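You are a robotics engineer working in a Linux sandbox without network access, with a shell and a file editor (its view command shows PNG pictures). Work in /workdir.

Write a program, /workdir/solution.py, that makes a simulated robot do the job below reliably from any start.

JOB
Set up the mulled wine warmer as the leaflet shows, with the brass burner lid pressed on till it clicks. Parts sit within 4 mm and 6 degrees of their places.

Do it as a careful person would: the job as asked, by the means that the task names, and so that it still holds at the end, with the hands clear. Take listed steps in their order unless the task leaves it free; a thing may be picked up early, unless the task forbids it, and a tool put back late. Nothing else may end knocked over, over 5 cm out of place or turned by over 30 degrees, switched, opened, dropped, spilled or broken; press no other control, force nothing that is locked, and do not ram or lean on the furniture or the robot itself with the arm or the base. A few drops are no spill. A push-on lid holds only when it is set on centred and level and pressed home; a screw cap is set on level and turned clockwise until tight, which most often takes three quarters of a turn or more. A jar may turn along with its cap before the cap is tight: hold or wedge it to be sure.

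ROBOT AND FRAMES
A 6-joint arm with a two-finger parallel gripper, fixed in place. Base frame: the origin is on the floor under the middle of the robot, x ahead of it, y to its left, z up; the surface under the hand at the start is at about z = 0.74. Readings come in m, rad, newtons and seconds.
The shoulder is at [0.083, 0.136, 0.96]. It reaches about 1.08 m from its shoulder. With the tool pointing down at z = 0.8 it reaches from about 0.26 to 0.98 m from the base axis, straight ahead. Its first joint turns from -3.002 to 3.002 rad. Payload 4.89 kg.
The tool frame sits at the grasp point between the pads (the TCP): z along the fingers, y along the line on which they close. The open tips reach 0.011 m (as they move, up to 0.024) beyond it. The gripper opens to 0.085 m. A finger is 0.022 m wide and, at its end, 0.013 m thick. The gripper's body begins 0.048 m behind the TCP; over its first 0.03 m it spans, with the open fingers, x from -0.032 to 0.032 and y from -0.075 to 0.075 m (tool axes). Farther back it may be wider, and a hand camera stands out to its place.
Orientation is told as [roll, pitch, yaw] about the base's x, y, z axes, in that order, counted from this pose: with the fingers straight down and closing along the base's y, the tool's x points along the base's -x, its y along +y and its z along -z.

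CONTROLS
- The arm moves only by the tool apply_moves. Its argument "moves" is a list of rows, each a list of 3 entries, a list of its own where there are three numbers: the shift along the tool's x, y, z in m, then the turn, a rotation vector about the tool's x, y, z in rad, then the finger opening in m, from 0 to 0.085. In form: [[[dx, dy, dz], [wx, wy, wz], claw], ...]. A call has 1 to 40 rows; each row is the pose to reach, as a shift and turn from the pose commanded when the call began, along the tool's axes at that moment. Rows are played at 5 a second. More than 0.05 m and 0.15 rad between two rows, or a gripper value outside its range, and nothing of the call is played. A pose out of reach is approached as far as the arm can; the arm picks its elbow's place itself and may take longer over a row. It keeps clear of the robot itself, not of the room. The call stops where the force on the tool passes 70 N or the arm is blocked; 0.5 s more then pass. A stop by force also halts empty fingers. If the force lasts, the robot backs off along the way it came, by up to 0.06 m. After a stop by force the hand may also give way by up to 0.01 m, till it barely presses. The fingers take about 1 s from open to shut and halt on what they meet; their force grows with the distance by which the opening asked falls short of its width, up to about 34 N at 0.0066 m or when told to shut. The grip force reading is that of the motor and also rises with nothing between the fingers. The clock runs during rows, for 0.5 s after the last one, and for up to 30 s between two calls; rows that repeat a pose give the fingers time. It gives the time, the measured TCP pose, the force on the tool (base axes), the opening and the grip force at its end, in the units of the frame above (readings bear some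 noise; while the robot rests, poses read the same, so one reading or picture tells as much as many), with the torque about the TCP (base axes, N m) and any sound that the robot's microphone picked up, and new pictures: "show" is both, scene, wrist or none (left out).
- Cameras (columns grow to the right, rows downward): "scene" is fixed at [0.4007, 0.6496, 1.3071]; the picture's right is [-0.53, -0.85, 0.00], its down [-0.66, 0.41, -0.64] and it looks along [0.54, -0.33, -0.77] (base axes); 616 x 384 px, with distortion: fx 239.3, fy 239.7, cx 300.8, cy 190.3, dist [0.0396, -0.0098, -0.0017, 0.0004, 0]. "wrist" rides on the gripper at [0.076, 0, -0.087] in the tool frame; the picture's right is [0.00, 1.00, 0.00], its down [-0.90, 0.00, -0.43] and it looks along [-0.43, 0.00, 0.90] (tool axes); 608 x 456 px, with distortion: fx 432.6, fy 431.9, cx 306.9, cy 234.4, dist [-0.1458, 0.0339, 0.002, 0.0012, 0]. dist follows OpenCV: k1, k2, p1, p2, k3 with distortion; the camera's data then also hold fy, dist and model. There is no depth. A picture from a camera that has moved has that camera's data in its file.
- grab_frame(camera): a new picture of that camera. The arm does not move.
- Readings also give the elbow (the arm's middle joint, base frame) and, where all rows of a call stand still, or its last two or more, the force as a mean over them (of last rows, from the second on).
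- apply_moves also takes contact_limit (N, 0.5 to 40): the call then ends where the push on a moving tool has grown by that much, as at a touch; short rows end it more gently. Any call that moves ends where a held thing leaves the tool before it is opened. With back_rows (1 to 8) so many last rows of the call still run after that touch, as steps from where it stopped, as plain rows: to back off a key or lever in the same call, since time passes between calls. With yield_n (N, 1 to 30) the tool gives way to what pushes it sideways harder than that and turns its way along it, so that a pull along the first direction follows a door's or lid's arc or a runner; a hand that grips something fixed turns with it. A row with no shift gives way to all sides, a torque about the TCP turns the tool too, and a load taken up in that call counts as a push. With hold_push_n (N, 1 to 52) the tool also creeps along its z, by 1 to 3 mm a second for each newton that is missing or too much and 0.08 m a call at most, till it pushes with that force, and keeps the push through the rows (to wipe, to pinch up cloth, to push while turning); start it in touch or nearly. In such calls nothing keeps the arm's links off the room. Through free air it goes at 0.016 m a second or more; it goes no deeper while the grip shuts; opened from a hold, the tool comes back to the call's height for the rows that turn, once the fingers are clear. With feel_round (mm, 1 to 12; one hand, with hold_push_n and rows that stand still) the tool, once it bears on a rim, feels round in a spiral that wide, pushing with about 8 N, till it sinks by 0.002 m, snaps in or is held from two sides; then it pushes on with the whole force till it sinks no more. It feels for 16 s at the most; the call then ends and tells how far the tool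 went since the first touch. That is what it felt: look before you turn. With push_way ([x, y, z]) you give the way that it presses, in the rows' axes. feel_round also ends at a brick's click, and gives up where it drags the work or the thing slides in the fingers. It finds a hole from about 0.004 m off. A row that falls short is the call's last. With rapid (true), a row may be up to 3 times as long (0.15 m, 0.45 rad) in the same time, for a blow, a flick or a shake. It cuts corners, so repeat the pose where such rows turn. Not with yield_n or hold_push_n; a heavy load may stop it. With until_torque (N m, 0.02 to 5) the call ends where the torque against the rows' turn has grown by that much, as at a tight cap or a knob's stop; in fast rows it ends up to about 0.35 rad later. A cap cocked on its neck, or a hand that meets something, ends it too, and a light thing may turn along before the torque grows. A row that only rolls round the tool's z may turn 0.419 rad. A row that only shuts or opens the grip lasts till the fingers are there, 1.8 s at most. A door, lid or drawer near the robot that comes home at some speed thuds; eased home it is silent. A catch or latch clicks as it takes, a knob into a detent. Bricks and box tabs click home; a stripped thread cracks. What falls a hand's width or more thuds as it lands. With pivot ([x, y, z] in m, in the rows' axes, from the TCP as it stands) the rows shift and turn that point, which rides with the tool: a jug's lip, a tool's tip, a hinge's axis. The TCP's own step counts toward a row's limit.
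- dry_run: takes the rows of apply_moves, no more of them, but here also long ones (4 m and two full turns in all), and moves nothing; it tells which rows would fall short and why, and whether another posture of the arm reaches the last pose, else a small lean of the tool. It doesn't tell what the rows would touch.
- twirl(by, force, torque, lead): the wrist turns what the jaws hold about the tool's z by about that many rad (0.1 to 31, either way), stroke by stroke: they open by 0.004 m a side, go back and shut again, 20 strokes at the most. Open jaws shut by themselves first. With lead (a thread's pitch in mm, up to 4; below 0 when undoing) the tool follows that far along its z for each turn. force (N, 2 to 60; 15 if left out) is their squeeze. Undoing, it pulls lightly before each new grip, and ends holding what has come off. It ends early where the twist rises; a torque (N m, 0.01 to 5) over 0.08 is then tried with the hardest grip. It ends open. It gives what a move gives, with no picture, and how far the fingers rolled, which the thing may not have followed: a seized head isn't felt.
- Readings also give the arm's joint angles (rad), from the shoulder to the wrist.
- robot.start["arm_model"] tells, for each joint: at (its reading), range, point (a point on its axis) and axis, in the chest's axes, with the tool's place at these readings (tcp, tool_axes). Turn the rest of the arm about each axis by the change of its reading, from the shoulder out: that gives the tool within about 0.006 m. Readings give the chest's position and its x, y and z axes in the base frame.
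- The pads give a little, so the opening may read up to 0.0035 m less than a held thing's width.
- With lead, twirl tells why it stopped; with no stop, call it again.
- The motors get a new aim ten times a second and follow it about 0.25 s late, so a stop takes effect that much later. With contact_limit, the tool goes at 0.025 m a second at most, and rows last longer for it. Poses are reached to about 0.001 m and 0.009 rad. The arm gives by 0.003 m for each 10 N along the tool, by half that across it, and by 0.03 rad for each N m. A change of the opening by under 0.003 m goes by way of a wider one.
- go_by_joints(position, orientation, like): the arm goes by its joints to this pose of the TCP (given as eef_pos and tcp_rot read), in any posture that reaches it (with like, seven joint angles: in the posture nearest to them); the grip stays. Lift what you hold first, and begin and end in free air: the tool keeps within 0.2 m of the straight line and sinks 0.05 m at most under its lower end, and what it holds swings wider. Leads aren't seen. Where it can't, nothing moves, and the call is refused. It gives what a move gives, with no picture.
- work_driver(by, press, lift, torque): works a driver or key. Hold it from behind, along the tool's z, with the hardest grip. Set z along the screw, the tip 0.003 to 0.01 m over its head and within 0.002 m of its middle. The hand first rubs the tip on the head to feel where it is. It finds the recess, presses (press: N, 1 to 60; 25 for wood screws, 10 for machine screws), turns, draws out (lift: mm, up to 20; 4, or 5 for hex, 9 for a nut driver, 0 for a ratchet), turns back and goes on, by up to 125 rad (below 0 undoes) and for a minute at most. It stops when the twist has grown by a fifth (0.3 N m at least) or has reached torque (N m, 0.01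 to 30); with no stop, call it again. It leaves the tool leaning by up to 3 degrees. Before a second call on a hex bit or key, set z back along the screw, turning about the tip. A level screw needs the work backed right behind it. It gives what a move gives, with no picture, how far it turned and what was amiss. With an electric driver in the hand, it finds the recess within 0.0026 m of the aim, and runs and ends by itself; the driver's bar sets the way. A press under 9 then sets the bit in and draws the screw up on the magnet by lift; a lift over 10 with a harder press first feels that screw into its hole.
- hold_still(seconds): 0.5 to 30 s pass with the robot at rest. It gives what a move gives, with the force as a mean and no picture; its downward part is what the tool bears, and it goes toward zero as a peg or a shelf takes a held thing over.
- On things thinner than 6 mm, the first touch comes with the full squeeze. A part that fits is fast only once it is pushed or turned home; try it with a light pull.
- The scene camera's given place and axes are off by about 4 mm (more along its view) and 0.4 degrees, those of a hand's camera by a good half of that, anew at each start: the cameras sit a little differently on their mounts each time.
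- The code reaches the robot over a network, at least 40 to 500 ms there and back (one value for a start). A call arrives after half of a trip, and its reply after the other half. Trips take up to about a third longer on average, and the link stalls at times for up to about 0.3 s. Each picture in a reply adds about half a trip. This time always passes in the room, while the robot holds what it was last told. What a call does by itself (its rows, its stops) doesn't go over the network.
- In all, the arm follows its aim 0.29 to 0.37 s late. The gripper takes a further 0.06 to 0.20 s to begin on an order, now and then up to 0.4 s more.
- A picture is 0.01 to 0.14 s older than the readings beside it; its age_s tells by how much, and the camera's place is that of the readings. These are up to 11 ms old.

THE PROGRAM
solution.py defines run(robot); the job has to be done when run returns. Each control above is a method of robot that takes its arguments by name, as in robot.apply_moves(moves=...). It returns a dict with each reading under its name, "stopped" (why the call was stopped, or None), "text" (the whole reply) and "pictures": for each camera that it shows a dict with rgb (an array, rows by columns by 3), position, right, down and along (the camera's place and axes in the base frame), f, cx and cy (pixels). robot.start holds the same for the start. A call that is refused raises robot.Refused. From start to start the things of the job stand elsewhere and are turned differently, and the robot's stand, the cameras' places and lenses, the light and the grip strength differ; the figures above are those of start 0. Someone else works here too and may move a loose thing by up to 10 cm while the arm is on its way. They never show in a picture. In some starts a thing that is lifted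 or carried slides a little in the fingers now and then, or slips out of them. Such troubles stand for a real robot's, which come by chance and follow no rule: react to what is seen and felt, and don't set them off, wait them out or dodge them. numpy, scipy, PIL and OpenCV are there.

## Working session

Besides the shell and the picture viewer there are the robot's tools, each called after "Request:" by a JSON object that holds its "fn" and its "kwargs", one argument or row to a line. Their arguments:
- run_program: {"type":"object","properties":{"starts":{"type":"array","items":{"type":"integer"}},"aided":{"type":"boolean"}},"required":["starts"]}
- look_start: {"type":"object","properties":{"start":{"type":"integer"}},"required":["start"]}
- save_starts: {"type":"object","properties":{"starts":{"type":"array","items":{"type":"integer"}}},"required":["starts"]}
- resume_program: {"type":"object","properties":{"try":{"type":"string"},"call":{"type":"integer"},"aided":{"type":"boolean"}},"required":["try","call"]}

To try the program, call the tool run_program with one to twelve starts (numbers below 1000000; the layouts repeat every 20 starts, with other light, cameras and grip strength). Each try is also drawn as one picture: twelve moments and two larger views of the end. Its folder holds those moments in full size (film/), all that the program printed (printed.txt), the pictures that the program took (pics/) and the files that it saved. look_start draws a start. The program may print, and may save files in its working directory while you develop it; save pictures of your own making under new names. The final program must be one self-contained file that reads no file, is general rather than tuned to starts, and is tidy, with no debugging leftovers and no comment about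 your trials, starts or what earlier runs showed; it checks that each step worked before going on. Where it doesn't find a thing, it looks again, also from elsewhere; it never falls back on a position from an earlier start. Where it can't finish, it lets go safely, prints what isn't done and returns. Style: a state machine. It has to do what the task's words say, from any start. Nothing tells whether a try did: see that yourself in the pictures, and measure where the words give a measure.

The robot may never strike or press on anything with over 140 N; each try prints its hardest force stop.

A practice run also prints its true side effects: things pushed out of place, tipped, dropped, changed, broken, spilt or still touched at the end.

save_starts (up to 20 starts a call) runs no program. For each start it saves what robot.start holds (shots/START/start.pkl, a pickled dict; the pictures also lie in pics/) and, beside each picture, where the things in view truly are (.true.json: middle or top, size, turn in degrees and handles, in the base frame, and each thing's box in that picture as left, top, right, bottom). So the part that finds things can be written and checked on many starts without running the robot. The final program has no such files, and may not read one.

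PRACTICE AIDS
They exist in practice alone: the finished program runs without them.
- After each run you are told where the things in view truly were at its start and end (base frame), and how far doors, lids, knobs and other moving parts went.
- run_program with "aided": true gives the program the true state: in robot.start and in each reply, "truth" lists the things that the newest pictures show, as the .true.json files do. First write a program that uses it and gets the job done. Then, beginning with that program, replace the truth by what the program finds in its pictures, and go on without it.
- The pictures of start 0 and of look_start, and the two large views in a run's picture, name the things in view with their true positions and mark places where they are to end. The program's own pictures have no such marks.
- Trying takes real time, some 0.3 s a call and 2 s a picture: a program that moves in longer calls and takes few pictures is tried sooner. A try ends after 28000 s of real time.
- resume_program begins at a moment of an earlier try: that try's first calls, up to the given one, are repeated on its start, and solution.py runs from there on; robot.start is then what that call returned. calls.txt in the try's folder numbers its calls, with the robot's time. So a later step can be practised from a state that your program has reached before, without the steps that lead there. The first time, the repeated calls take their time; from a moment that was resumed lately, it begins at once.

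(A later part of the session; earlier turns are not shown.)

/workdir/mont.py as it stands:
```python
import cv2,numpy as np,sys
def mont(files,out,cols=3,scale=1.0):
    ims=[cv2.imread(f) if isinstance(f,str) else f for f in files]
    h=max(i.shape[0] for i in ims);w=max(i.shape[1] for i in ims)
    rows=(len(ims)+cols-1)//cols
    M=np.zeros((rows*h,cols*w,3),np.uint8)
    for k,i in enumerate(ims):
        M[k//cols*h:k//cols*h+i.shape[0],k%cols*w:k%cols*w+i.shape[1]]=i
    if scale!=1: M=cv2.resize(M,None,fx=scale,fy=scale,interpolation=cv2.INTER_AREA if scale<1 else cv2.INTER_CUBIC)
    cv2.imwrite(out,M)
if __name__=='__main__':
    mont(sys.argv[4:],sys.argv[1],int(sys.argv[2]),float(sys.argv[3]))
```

View /tmp/a.png

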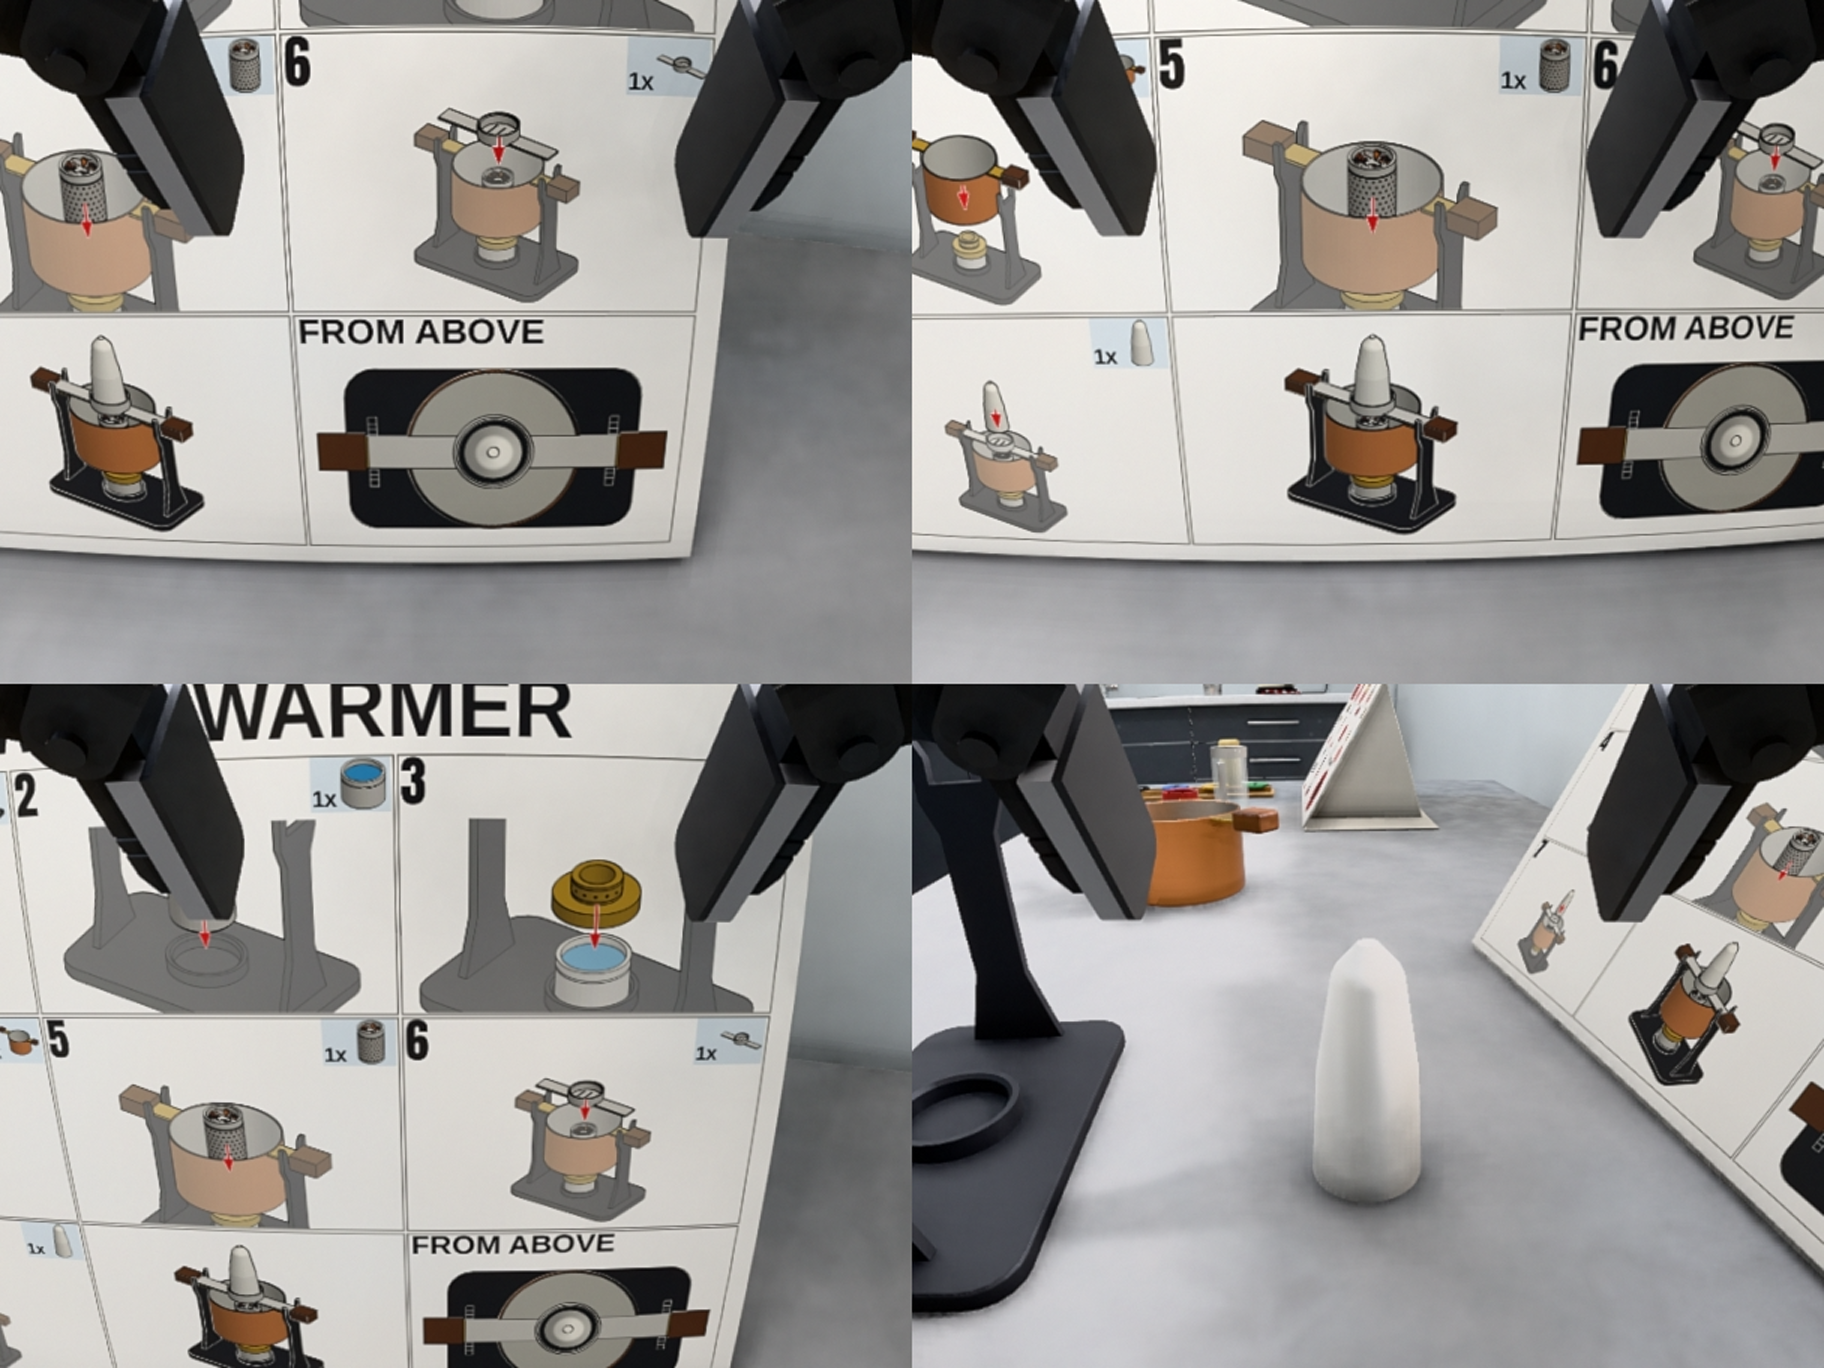

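View /tmp/b.png

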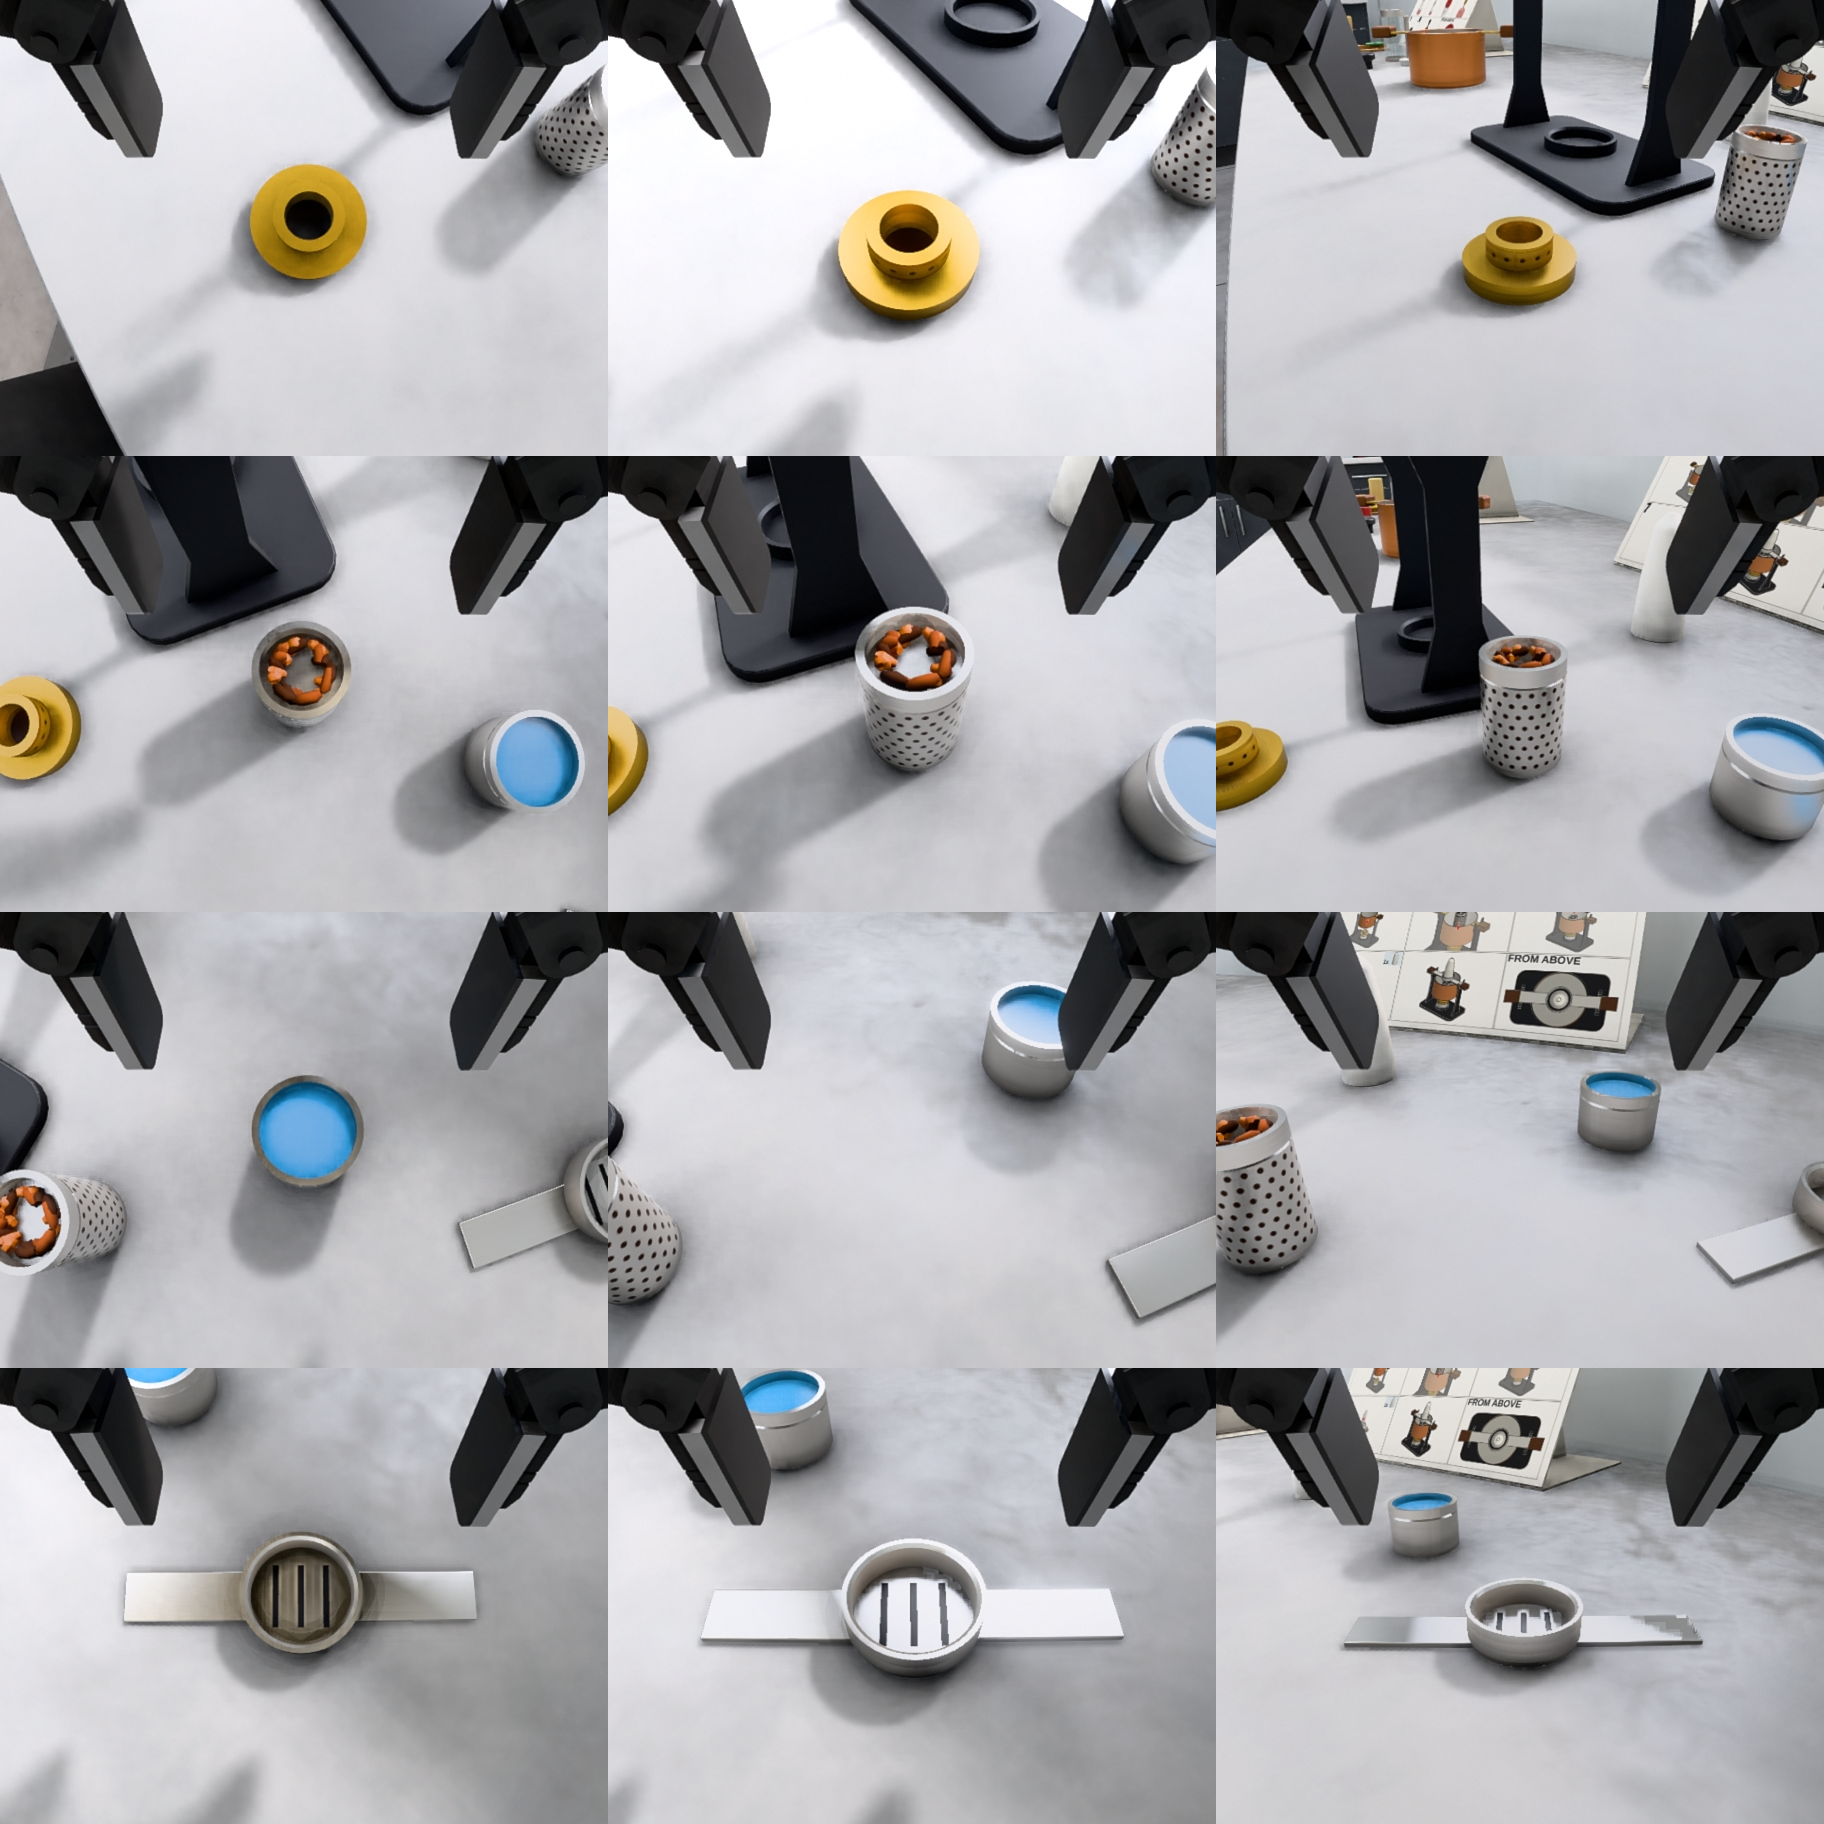

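View /tmp/c.png

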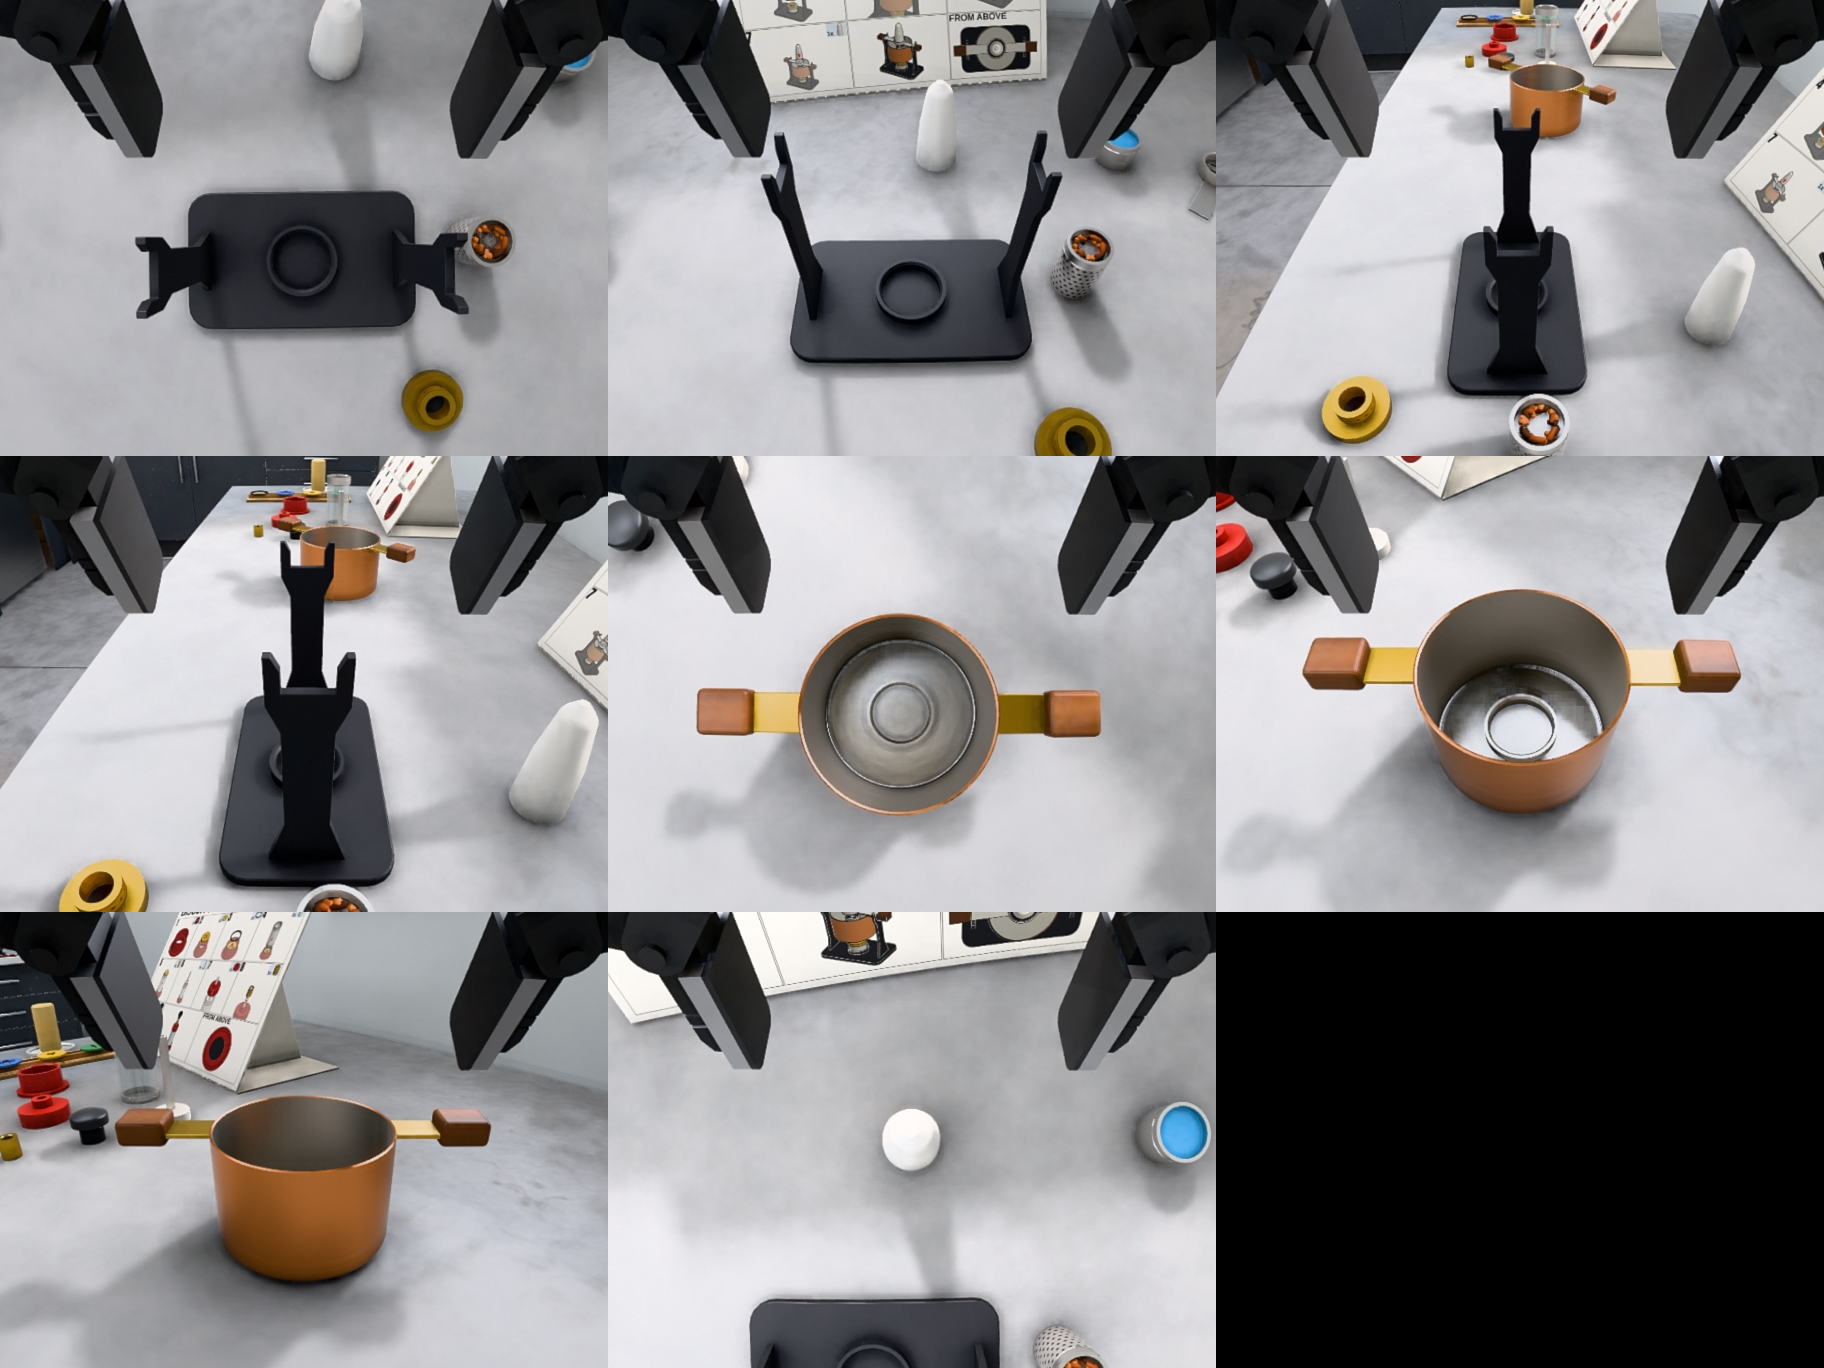

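```bash
cd /workdir; mkdir -p dev; cat > dev/meas.py <<'E'
import sys; sys.path.insert(0,'/workdir')
import numpy as np,cv2,pickle
from scipy.spatial.transform import Rotation as Rot
from scipy.optimize import least_squares
from scipy.ndimage import map_coordinates
from mont import mont
def load(run,n): return pickle.load(open(f'/workdir/runs/{run}/snap_{n}.pkl','rb'))
def cam(pic,m):
    R=np.array([pic['right'],pic['down'],pic['along']]).T
    u,_,v=np.linalg.svd(R);R=u@v
    return np.array(pic['position'])+R@m[:3],R@Rot.from_rotvec(m[3:6]).as_matrix()
def proj(pic,m,P):
    c,R=cam(pic,m); X=(P-c)@R; x=X[...,0]/X[...,2];y=X[...,1]/X[...,2]
    k1,k2,p1,p2,k3=pic['dist'];r=x*x+y*y;g=1+k1*r+k2*r*r
    return np.stack([pic['f']*(x*g+2*p1*x*y+p2*(r+2*x*x))+pic['cx'],pic['fy']*(y*g+p1*(r+2*y*y)+2*p2*x*y)+pic['cy']],-1)
def ray(pic,m,uv):
    c,R=cam(pic,m)
    K=np.array([[pic['f'],0,pic['cx']],[0,pic['fy'],pic['cy']],[0,0,1]])
    n=cv2.undistortPoints(np.array(uv,float).reshape(-1,1,2),K,np.array(pic['dist'],float)).reshape(-1,2)
    return c,np.c_[n,np.ones(len(n))]@R.T
def circ(r,z,n=48,a0=0,a1=2*np.pi):
    a=np.linspace(a0,a1,n,endpoint=False)
    return np.c_[r*np.cos(a),r*np.sin(a),np.full(n,z)],np.c_[-np.sin(a),np.cos(a),0*a]
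def line(a,b,n=8):
    a=np.array(a,float);b=np.array(b,float);t=(np.arange(n)+1)/(n+1)
    return a+t[:,None]*(b-a),np.tile((b-a)/np.linalg.norm(b-a),(n,1))
def cat(*f): return np.vstack([x[0] for x in f]),np.vstack([x[1] for x in f])
def place(f,x,y,yaw=0,z=0.74):
    R=Rot.from_euler('z',yaw).as_matrix()
    return f[0]@R.T+[x,y,z],f[1]@R.T
def edges(img,u,n,w,thr=3):
    s=np.arange(-w-1,w+1.01,0.5)
    q=u[:,None]+n[:,None]*s[None,:,None]
    pr=np.stack([map_coordinates(img[...,c],[q[...,1],q[...,0]],order=1,mode='nearest') for c in range(3)],-1)
    g=np.linalg.norm(pr[:,2:]-pr[:,:-2],axis=-1);s=s[1:-1]
    pk=(g[:,1:-1]>=g[:,2:])&(g[:,1:-1]>g[:,:-2])
    sc=np.where(pk,np.sqrt(g[:,1:-1])*np.exp(-0.5*(s[1:-1]/(0.6*w))**2),0)
    k=sc.argmax(1)+1;i=np.arange(len(u))
    a,b,c=g[i,k-1],g[i,k],g[i,k+1]
    d=s[k]+0.5*0.5*(a-c)/np.minimum(a-2*b+c,-1e-6)
    return d,(sc.max(1)>0)&(b>thr)
def overlay(pic,m,P,S=3,pad=25,flip=True):
    u=proj(pic,m,P); im=cv2.resize(pic['rgb'][:,:,::-1],None,fx=S,fy=S,interpolation=cv2.INTER_CUBIC)
    for p in (u+.5)*S-.5: cv2.circle(im,(int(round(p[0]*16)),int(round(p[1]*16))),16,(255,0,255),-1,cv2.LINE_AA,4)
    lo=np.maximum((u.min(0)-pad)*S,0).astype(int);hi=((u.max(0)+pad)*S).astype(int)
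    im=im[lo[1]:hi[1],lo[0]:hi[0]]
    return im[::-1,::-1] if flip else im
def fit(par,free,items,ws=(6,4,3,2,2),prior={}):
    """items: list of (pic, fn(par,campos)->(P,T))"""
    def M(p): return np.array([p['m%d'%i] for i in range(6)])
    ims=[cv2.GaussianBlur(pic['rgb'].astype(np.float32),(0,0),0.6) for pic,_ in items]
    for w in ws:
        obs=[]
        for (pic,fn),im in zip(items,ims):
            P,T=fn(par,cam(pic,M(par))[0]);u=proj(pic,M(par),P);t=proj(pic,M(par),P+1e-4*T)-u
            t/=np.linalg.norm(t,axis=1,keepdims=True);n=np.c_[-t[:,1],t[:,0]]
            d,ok=edges(im,u,n,w);obs.append((u+n*d[:,None],n,ok))
        def res(x):
            p=dict(par);p.update(zip(free,x));r=[]
            for (pic,fn),(q,n,ok) in zip(items,obs):
                r.append((((proj(pic,M(p),fn(p,cam(pic,M(p))[0])[0])-q)*n).sum(1))[ok])
            r.append([(p[k]-mu)/sd*0.3 for k,(mu,sd) in prior.items()])
            return np.concatenate(r)
        o=least_squares(res,[par[k] for k in free],loss='cauchy',f_scale=w/5,x_scale=1e-3,max_nfev=15)
        par.update(zip(free,o.x))
    print('median abs',np.median(abs(o.fun)),'n',len(o.fun))
    return par
E
cat > dev/m1.py <<'E'
from meas import *
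run='004_start0'
S={n:load(run,n)['pic'] for n in 'lid_top lid_mid lid_low basket_top basket_mid basket_low cup_top cradle_top cradle_mid cradle_low kettle_top kettle_mid kettle_low stand_top stand_mid stand_side stand_fork loaf_top loaf_low'.split()}
p={'m%d'%i:0. for i in range(6)}
p.update(lx=.399,ly=.03,lr1=.0275,lz1=.009,lr2=.016,lz2=.022,lr3=.011,
 bx=.543,by=0,br1=.02,br2=.017,bz=.058,
 ux=.633,uy=-.074,ur1=.024,ur2=.021,uz=.034,
 cx=.69,cy=-.226,ca=np.radians(-43),cr1=.0275,cr2=.0245,cz=.017,cl=.0855,cw=.012,cz2=.002,
 kx=.571,ky=.544,ka=np.radians(140),kr=.06,kr2=.058,kz=.081,kw=.013,kz2=.081,kb0=.088,kb1=.12,kbw=.014,
 sx=.527,sy=.148,sa=np.radians(91),sz=.008,sr1=.031,sr2=.026,srz=.016,sl=.1,sw=.06)
lid=lambda p,c:place(cat(circ(p['lr1'],p['lz1']),circ(p['lr2'],p['lz2']),circ(p['lr3'],p['lz2'])),p['lx'],p['ly'])
bas=lambda p,c:place(cat(circ(p['br1'],p['bz']),circ(p['br2'],p['bz'])),p['bx'],p['by'])
cup=lambda p,c:place(cat(circ(p['ur1'],p['uz']),circ(p['ur2'],p['uz'])),p['ux'],p['uy'])
def cra(p,c):
    f=[circ(p['cr1'],p['cz']),circ(p['cr2'],p['cz'])];l,w,z=p['cl'],p['cw'],p['cz2']
    for s in (1,-1): f+=[line([s*.03,w,z],[s*l,w,z]),line([s*.03,-w,z],[s*l,-w,z]),line([s*l,-w,z],[s*l,w,z])]
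    return place(cat(*f),p['cx'],p['cy'],p['ca'])
def ket(p,c):
    f=[circ(p['kr'],p['kz'],96)];w,z=p['kw'],p['kz2']
    for s in (1,-1): f+=[line([s*.06,w,z],[s*.085,w,z]),line([s*.06,-w,z],[s*.085,-w,z])]
    return place(cat(*f),p['kx'],p['ky'],p['ka'])
def sta(p,c):
    f=[circ(p['sr1'],p['srz']),circ(p['sr2'],p['srz'])];l,w,z=p['sl'],p['sw'],p['sz']
    for s in (1,-1): f+=[line([-.08,s*w,z],[.08,s*w,z],20),line([s*l,-.04,z],[s*l,.04,z],12)]
    return place(cat(*f),p['sx'],p['sy'],p['sa'])
items=[(S['lid_'+k],lid) for k in ('top','mid','low')]+[(S['basket_'+k],bas) for k in ('top','mid','low')]+[(S['cup_top'],cup),(S['basket_top'],cup)]+[(S['cradle_'+k],cra) for k in ('top','mid','low')]+[(S['kettle_'+k],ket) for k in ('top','mid','low')]+[(S['stand_'+k],sta) for k in ('top','mid')]
if __name__=='__main__':
    ms=['m%d'%i for i in range(6)]
    pr={k:(0,.002 if i<3 else .004) for i,k in enumerate(ms)}
    pr.update({k:(p[k],.0003) for k in 'lx ly bx by ux uy cx cy kx ky sx sy'.split()})
    fit(p,ms,items,(12,10,8,6),{k:pr[k] for k in ms})
    print([round(p[k],4) for k in ms])
    fit(p,[k for k in p if k not in('lz2','bz','uz','cz','kr2','kb0','kb1','kbw')],items,(5,4,3,2,2),pr)
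    print({k:round(float(v),4) for k,v in p.items()})
    pickle.dump(p,open('/workdir/dev/p1.pkl','wb'))
    m=np.array([p[k] for k in ms])
    mont([overlay(pic,m,fn(p,None)[0],3,12) for pic,fn in items[:8]],'/tmp/a.png',4)
    mont([overlay(pic,m,fn(p,None)[0],2,12) for pic,fn in items[8:]],'/tmp/b.png',2)
E
cd dev; python3 m1.py
```

```text
median abs 0.8356130690689048 n 2018
[np.float64(0.0016), np.float64(-0.0015), np.float64(-0.0008), np.float64(-0.0116), np.float64(-0.0022), np.float64(0.0033)]
median abs 0.2587017439682081 n 1981
{'m0': 0.0021, 'm1': -0.0008, 'm2': -0.0003, 'm3': -0.0072, 'm4': 0.0037, 'm5': -0.005, 'lx': 0.397, 'ly': 0.0308, 'lr1': 0.0274, 'lz1': 0.01, 'lr2': 0.0159, 'lz2': 0.022, 'lr3': 0.0109, 'bx': 0.542, 'by': 0.0005, 'br1': 0.02, 'br2': 0.0169, 'bz': 0.058, 'ux': 0.6319, 'uy': -0.0727, 'ur1': 0.0239, 'ur2': 0.0208, 'uz': 0.034, 'cx': 0.6887, 'cy': -0.2254, 'ca': -0.7366, 'cr1': 0.0275, 'cr2': 0.0254, 'cz': 0.017, 'cl': 0.0849, 'cw': 0.0116, 'cz2': 0.0029, 'kx': 0.5694, 'ky': 0.5452, 'ka': 2.4441, 'kr': 0.0591, 'kr2': 0.058, 'kz': 0.0809, 'kw': 0.0119, 'kz2': 0.0797, 'kb0': 0.088, 'kb1': 0.12, 'kbw': 0.014, 'sx': 0.5261, 'sy': 0.1499, 'sa': 1.5926, 'sz': 0.0051, 'sr1': 0.0304, 'sr2': 0.0273, 'srz': 0.0151, 'sl': 0.1007, 'sw': 0.0604}
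```

View /tmp/a.png

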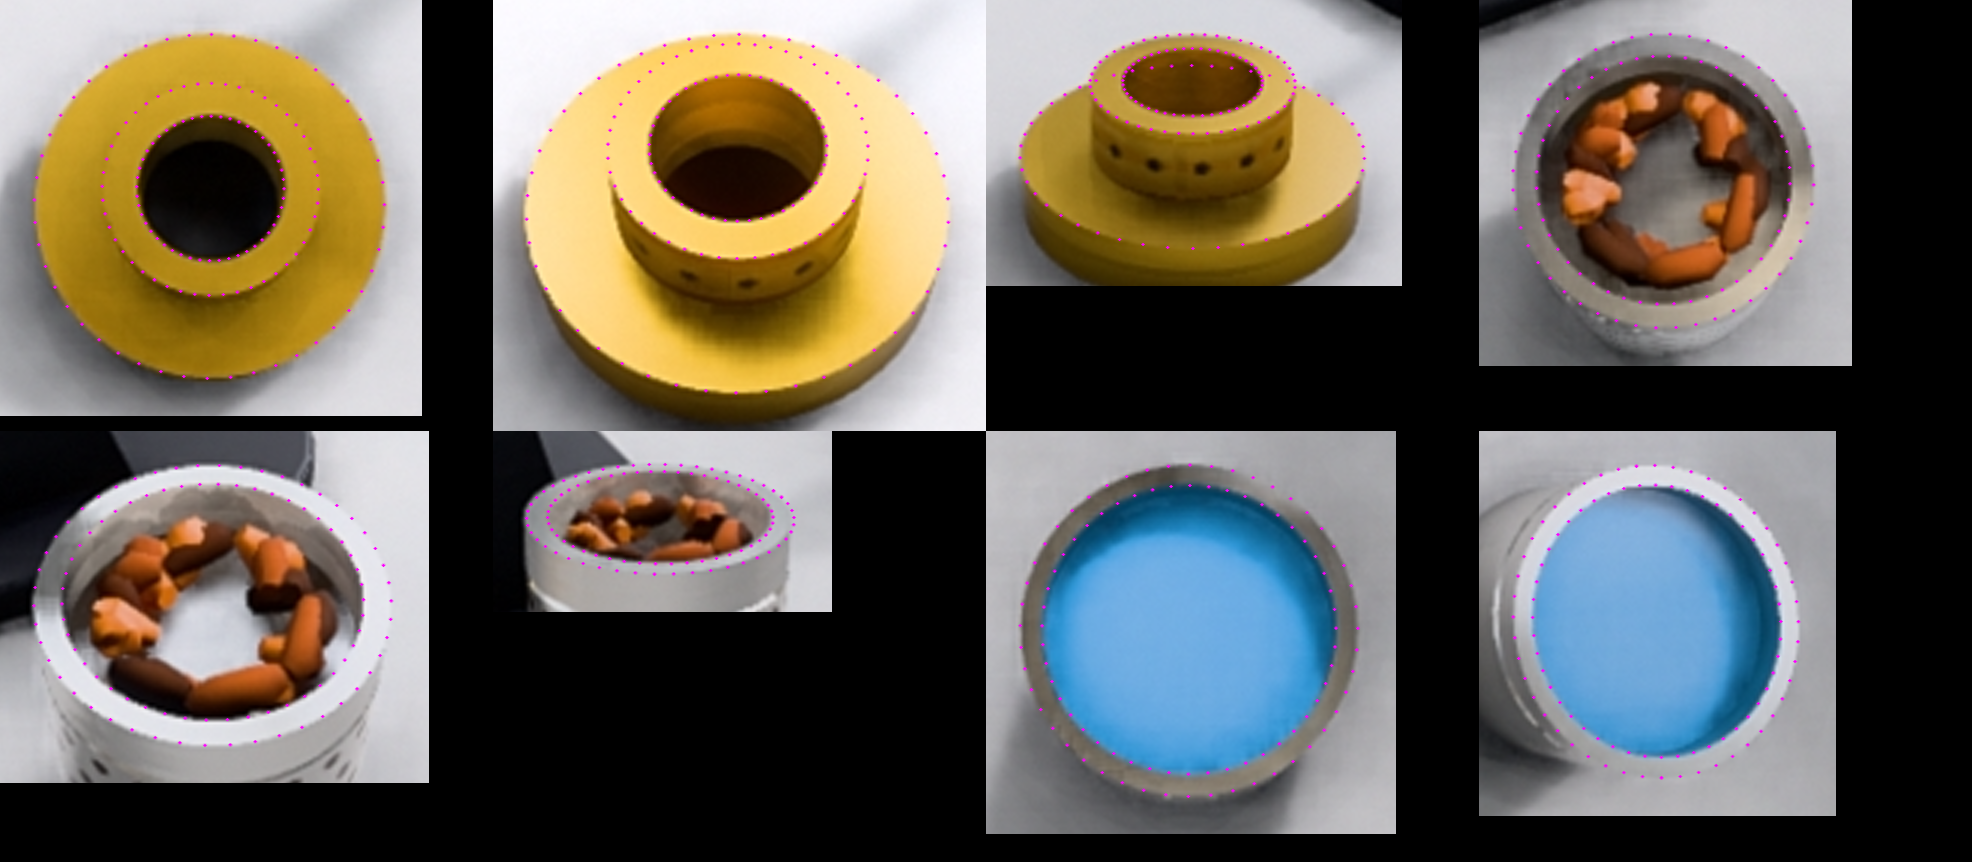

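View /tmp/b.png

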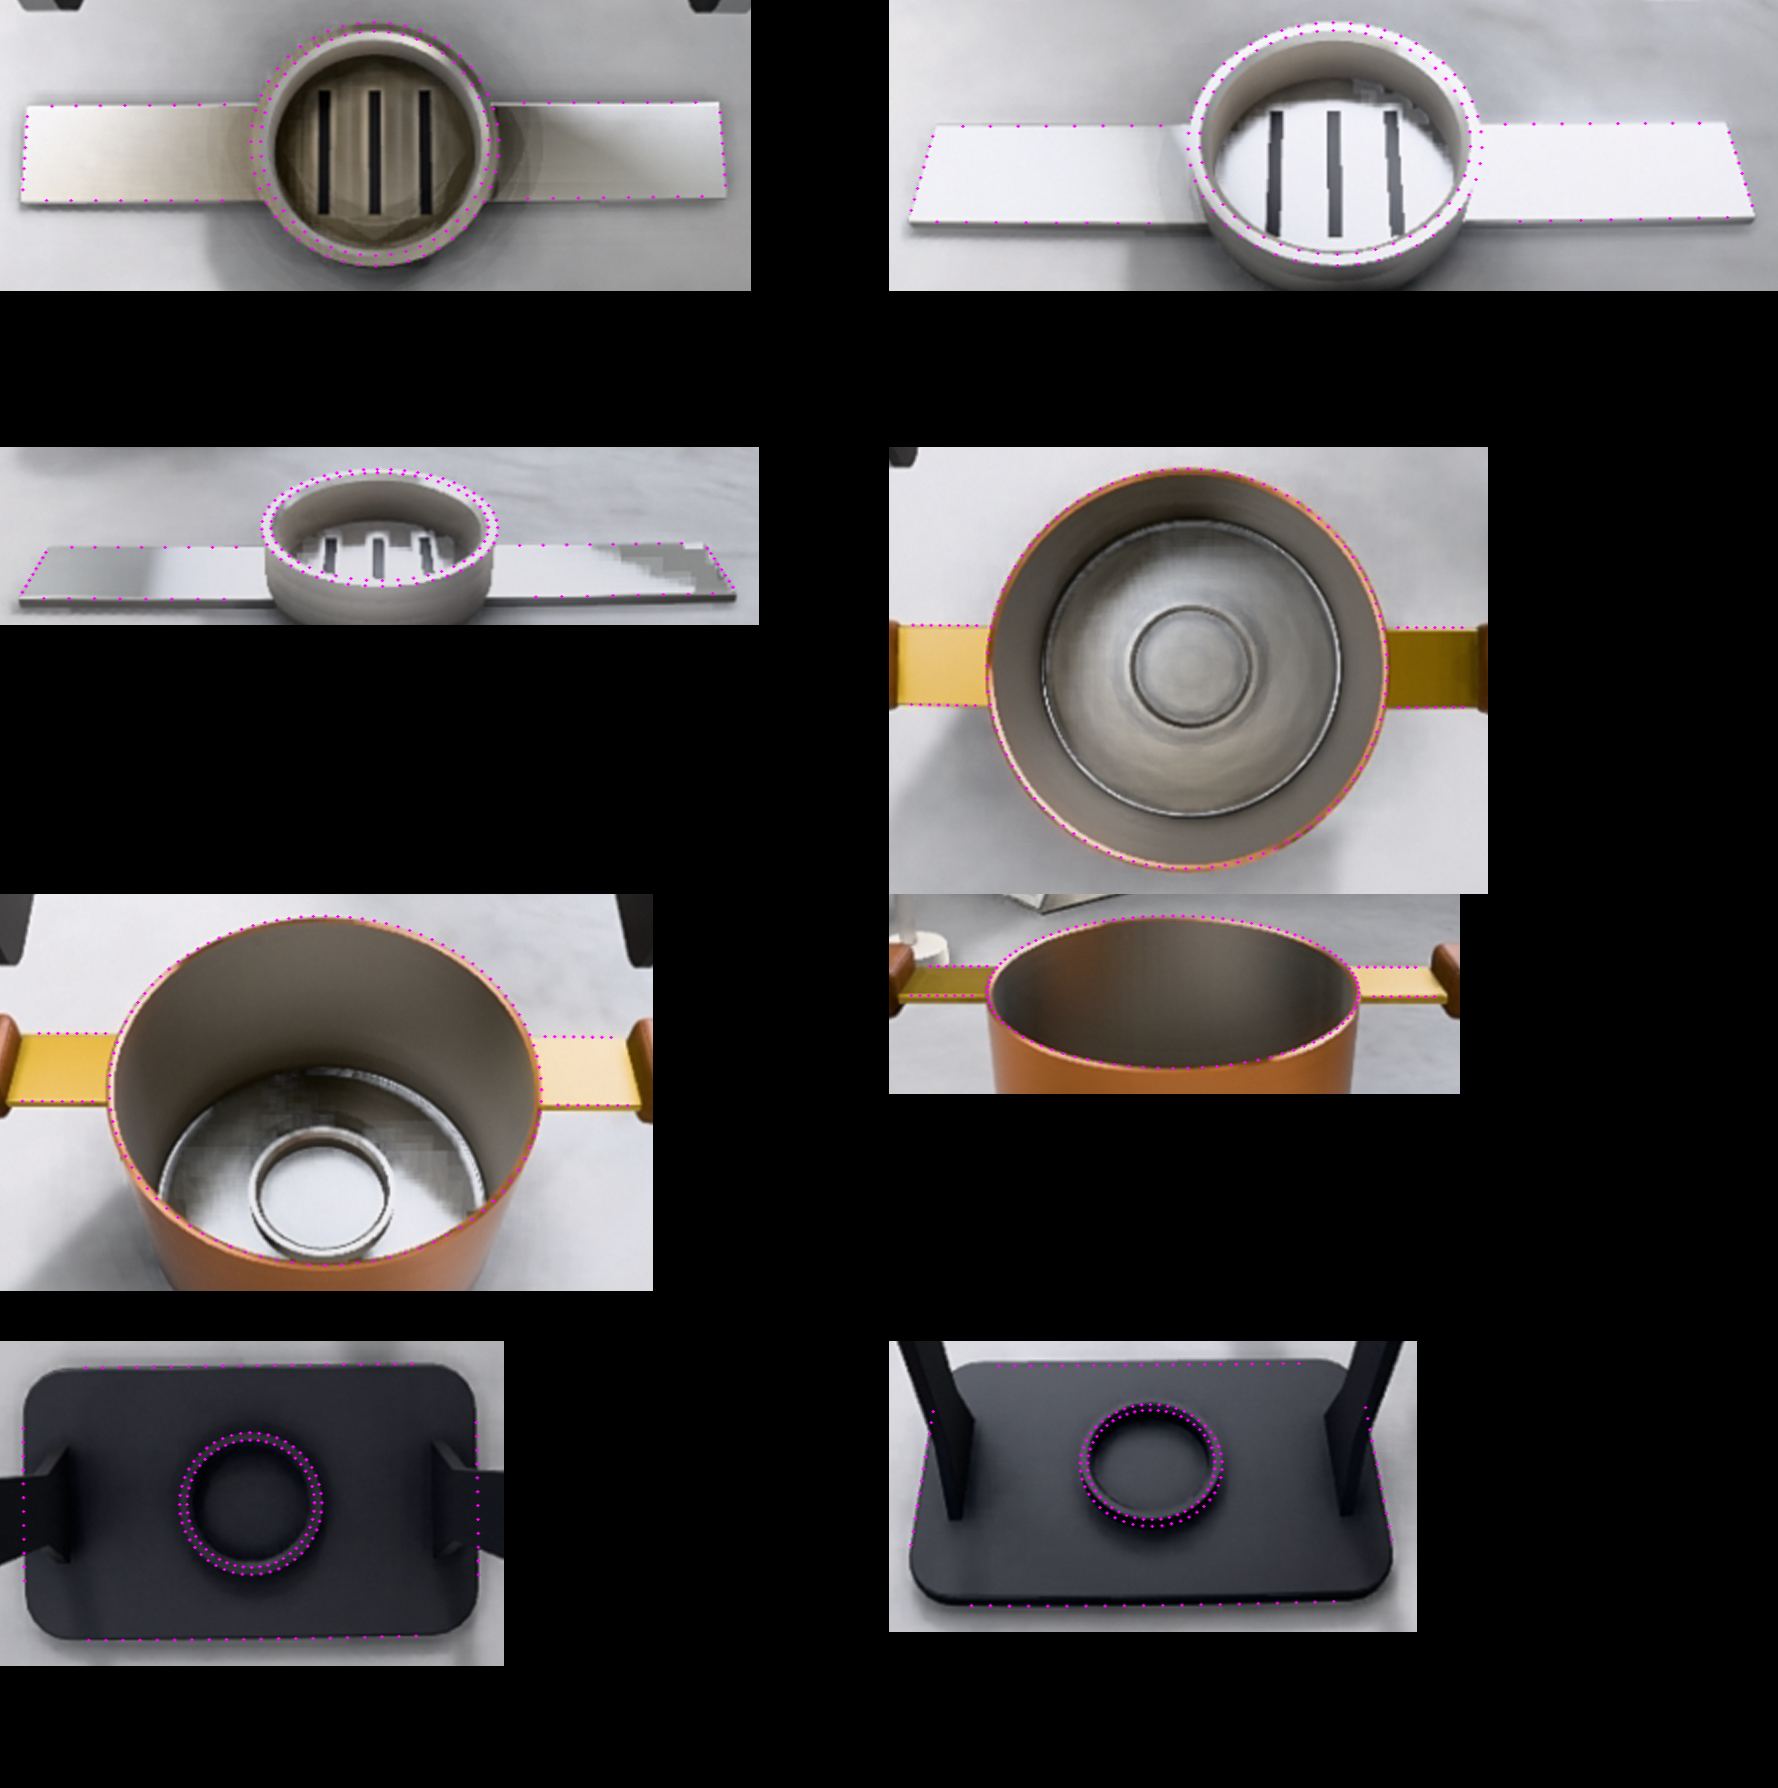

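```bash
cd /workdir/dev; cat >> meas.py <<'E'
def rect(pic,m,o,ex,ey,xr,yr,ppm=5,gain=1,grid=10):
    xs=np.arange(xr[0],xr[1],1/ppm);ys=np.arange(yr[1],yr[0],-1/ppm)
    P=np.array(o)+xs[None,:,None]*1e-3*np.array(ex)+ys[:,None,None]*1e-3*np.array(ey)
    u=proj(pic,m,P).astype(np.float32)
    im=cv2.remap(pic['rgb'][:,:,::-1],u[...,0],u[...,1],cv2.INTER_CUBIC)
    im=(255*(im/255.)**(1/gain)).astype(np.uint8);g=im.copy()
    for x in range(int(np.ceil(xr[0]/grid))*grid,xr[1],grid):
        c=int(round((x-xr[0])*ppm));g[:,c]=(0,0,255);cv2.putText(im,str(x),(c+1,12),0,.38,(255,0,0))
    for y in range(int(np.ceil((yr[0]+1)/grid))*grid,yr[1],grid):
        c=int(round((yr[1]-y)*ppm));g[c]=(0,0,255);cv2.putText(im,str(y),(1,c-1),0,.38,(255,0,0))
    return cv2.addWeighted(im,.7,g,.3,0)
E
cat > m2.py <<'E'
from m1 import *
p=pickle.load(open('p1.pkl','rb'));m=np.array([p['m%d'%i] for i in range(6)])
a=p['sa'];ex=np.array([np.cos(a),np.sin(a),0]);ey=np.array([-np.sin(a),np.cos(a),0]);ez=np.array([0,0,1.])
o=np.array([p['sx'],p['sy'],.74])
ims=[rect(S['stand_fork'],m,o-.084*ex,ey,ez,(-45,45),(-5,180),5,2)]
ims.append(rect(S['stand_mid'],m,o+.026*ey,ex,ez,(55,105),(-5,180),5,2))
c=np.array([.712,.1198,.74]);d=c-cam(S['loaf_low'],m)[0];e=np.cross(d,ez);e/=np.linalg.norm(e)
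ims.append(rect(S['loaf_low'],m,c,e,ez,(-35,35),(-15,110),7,.5))
a=p['ka'];ex=np.array([np.cos(a),np.sin(a),0]);ey=np.array([-np.sin(a),np.cos(a),0]);o=np.array([p['kx'],p['ky'],.74])
ims.append(np.vstack([rect(S['kettle_top'],m,o+.088*ez,ex,ey,(50,130),(-25,25),6),rect(S['kettle_low'],m,o+.014*ey,ex,ez,(50,130),(55,105),6),rect(S['kettle_top'],m,o+.008*ez,ex,ey,(-40,40),(-30,30),6)]))
H=max(i.shape[0] for i in ims)
cv2.imwrite('/tmp/a.png',np.hstack([np.pad(i,((0,H-i.shape[0]),(0,5),(0,0))) for i in ims]))
E
python3 m2.py
```

```text
(no output)
```

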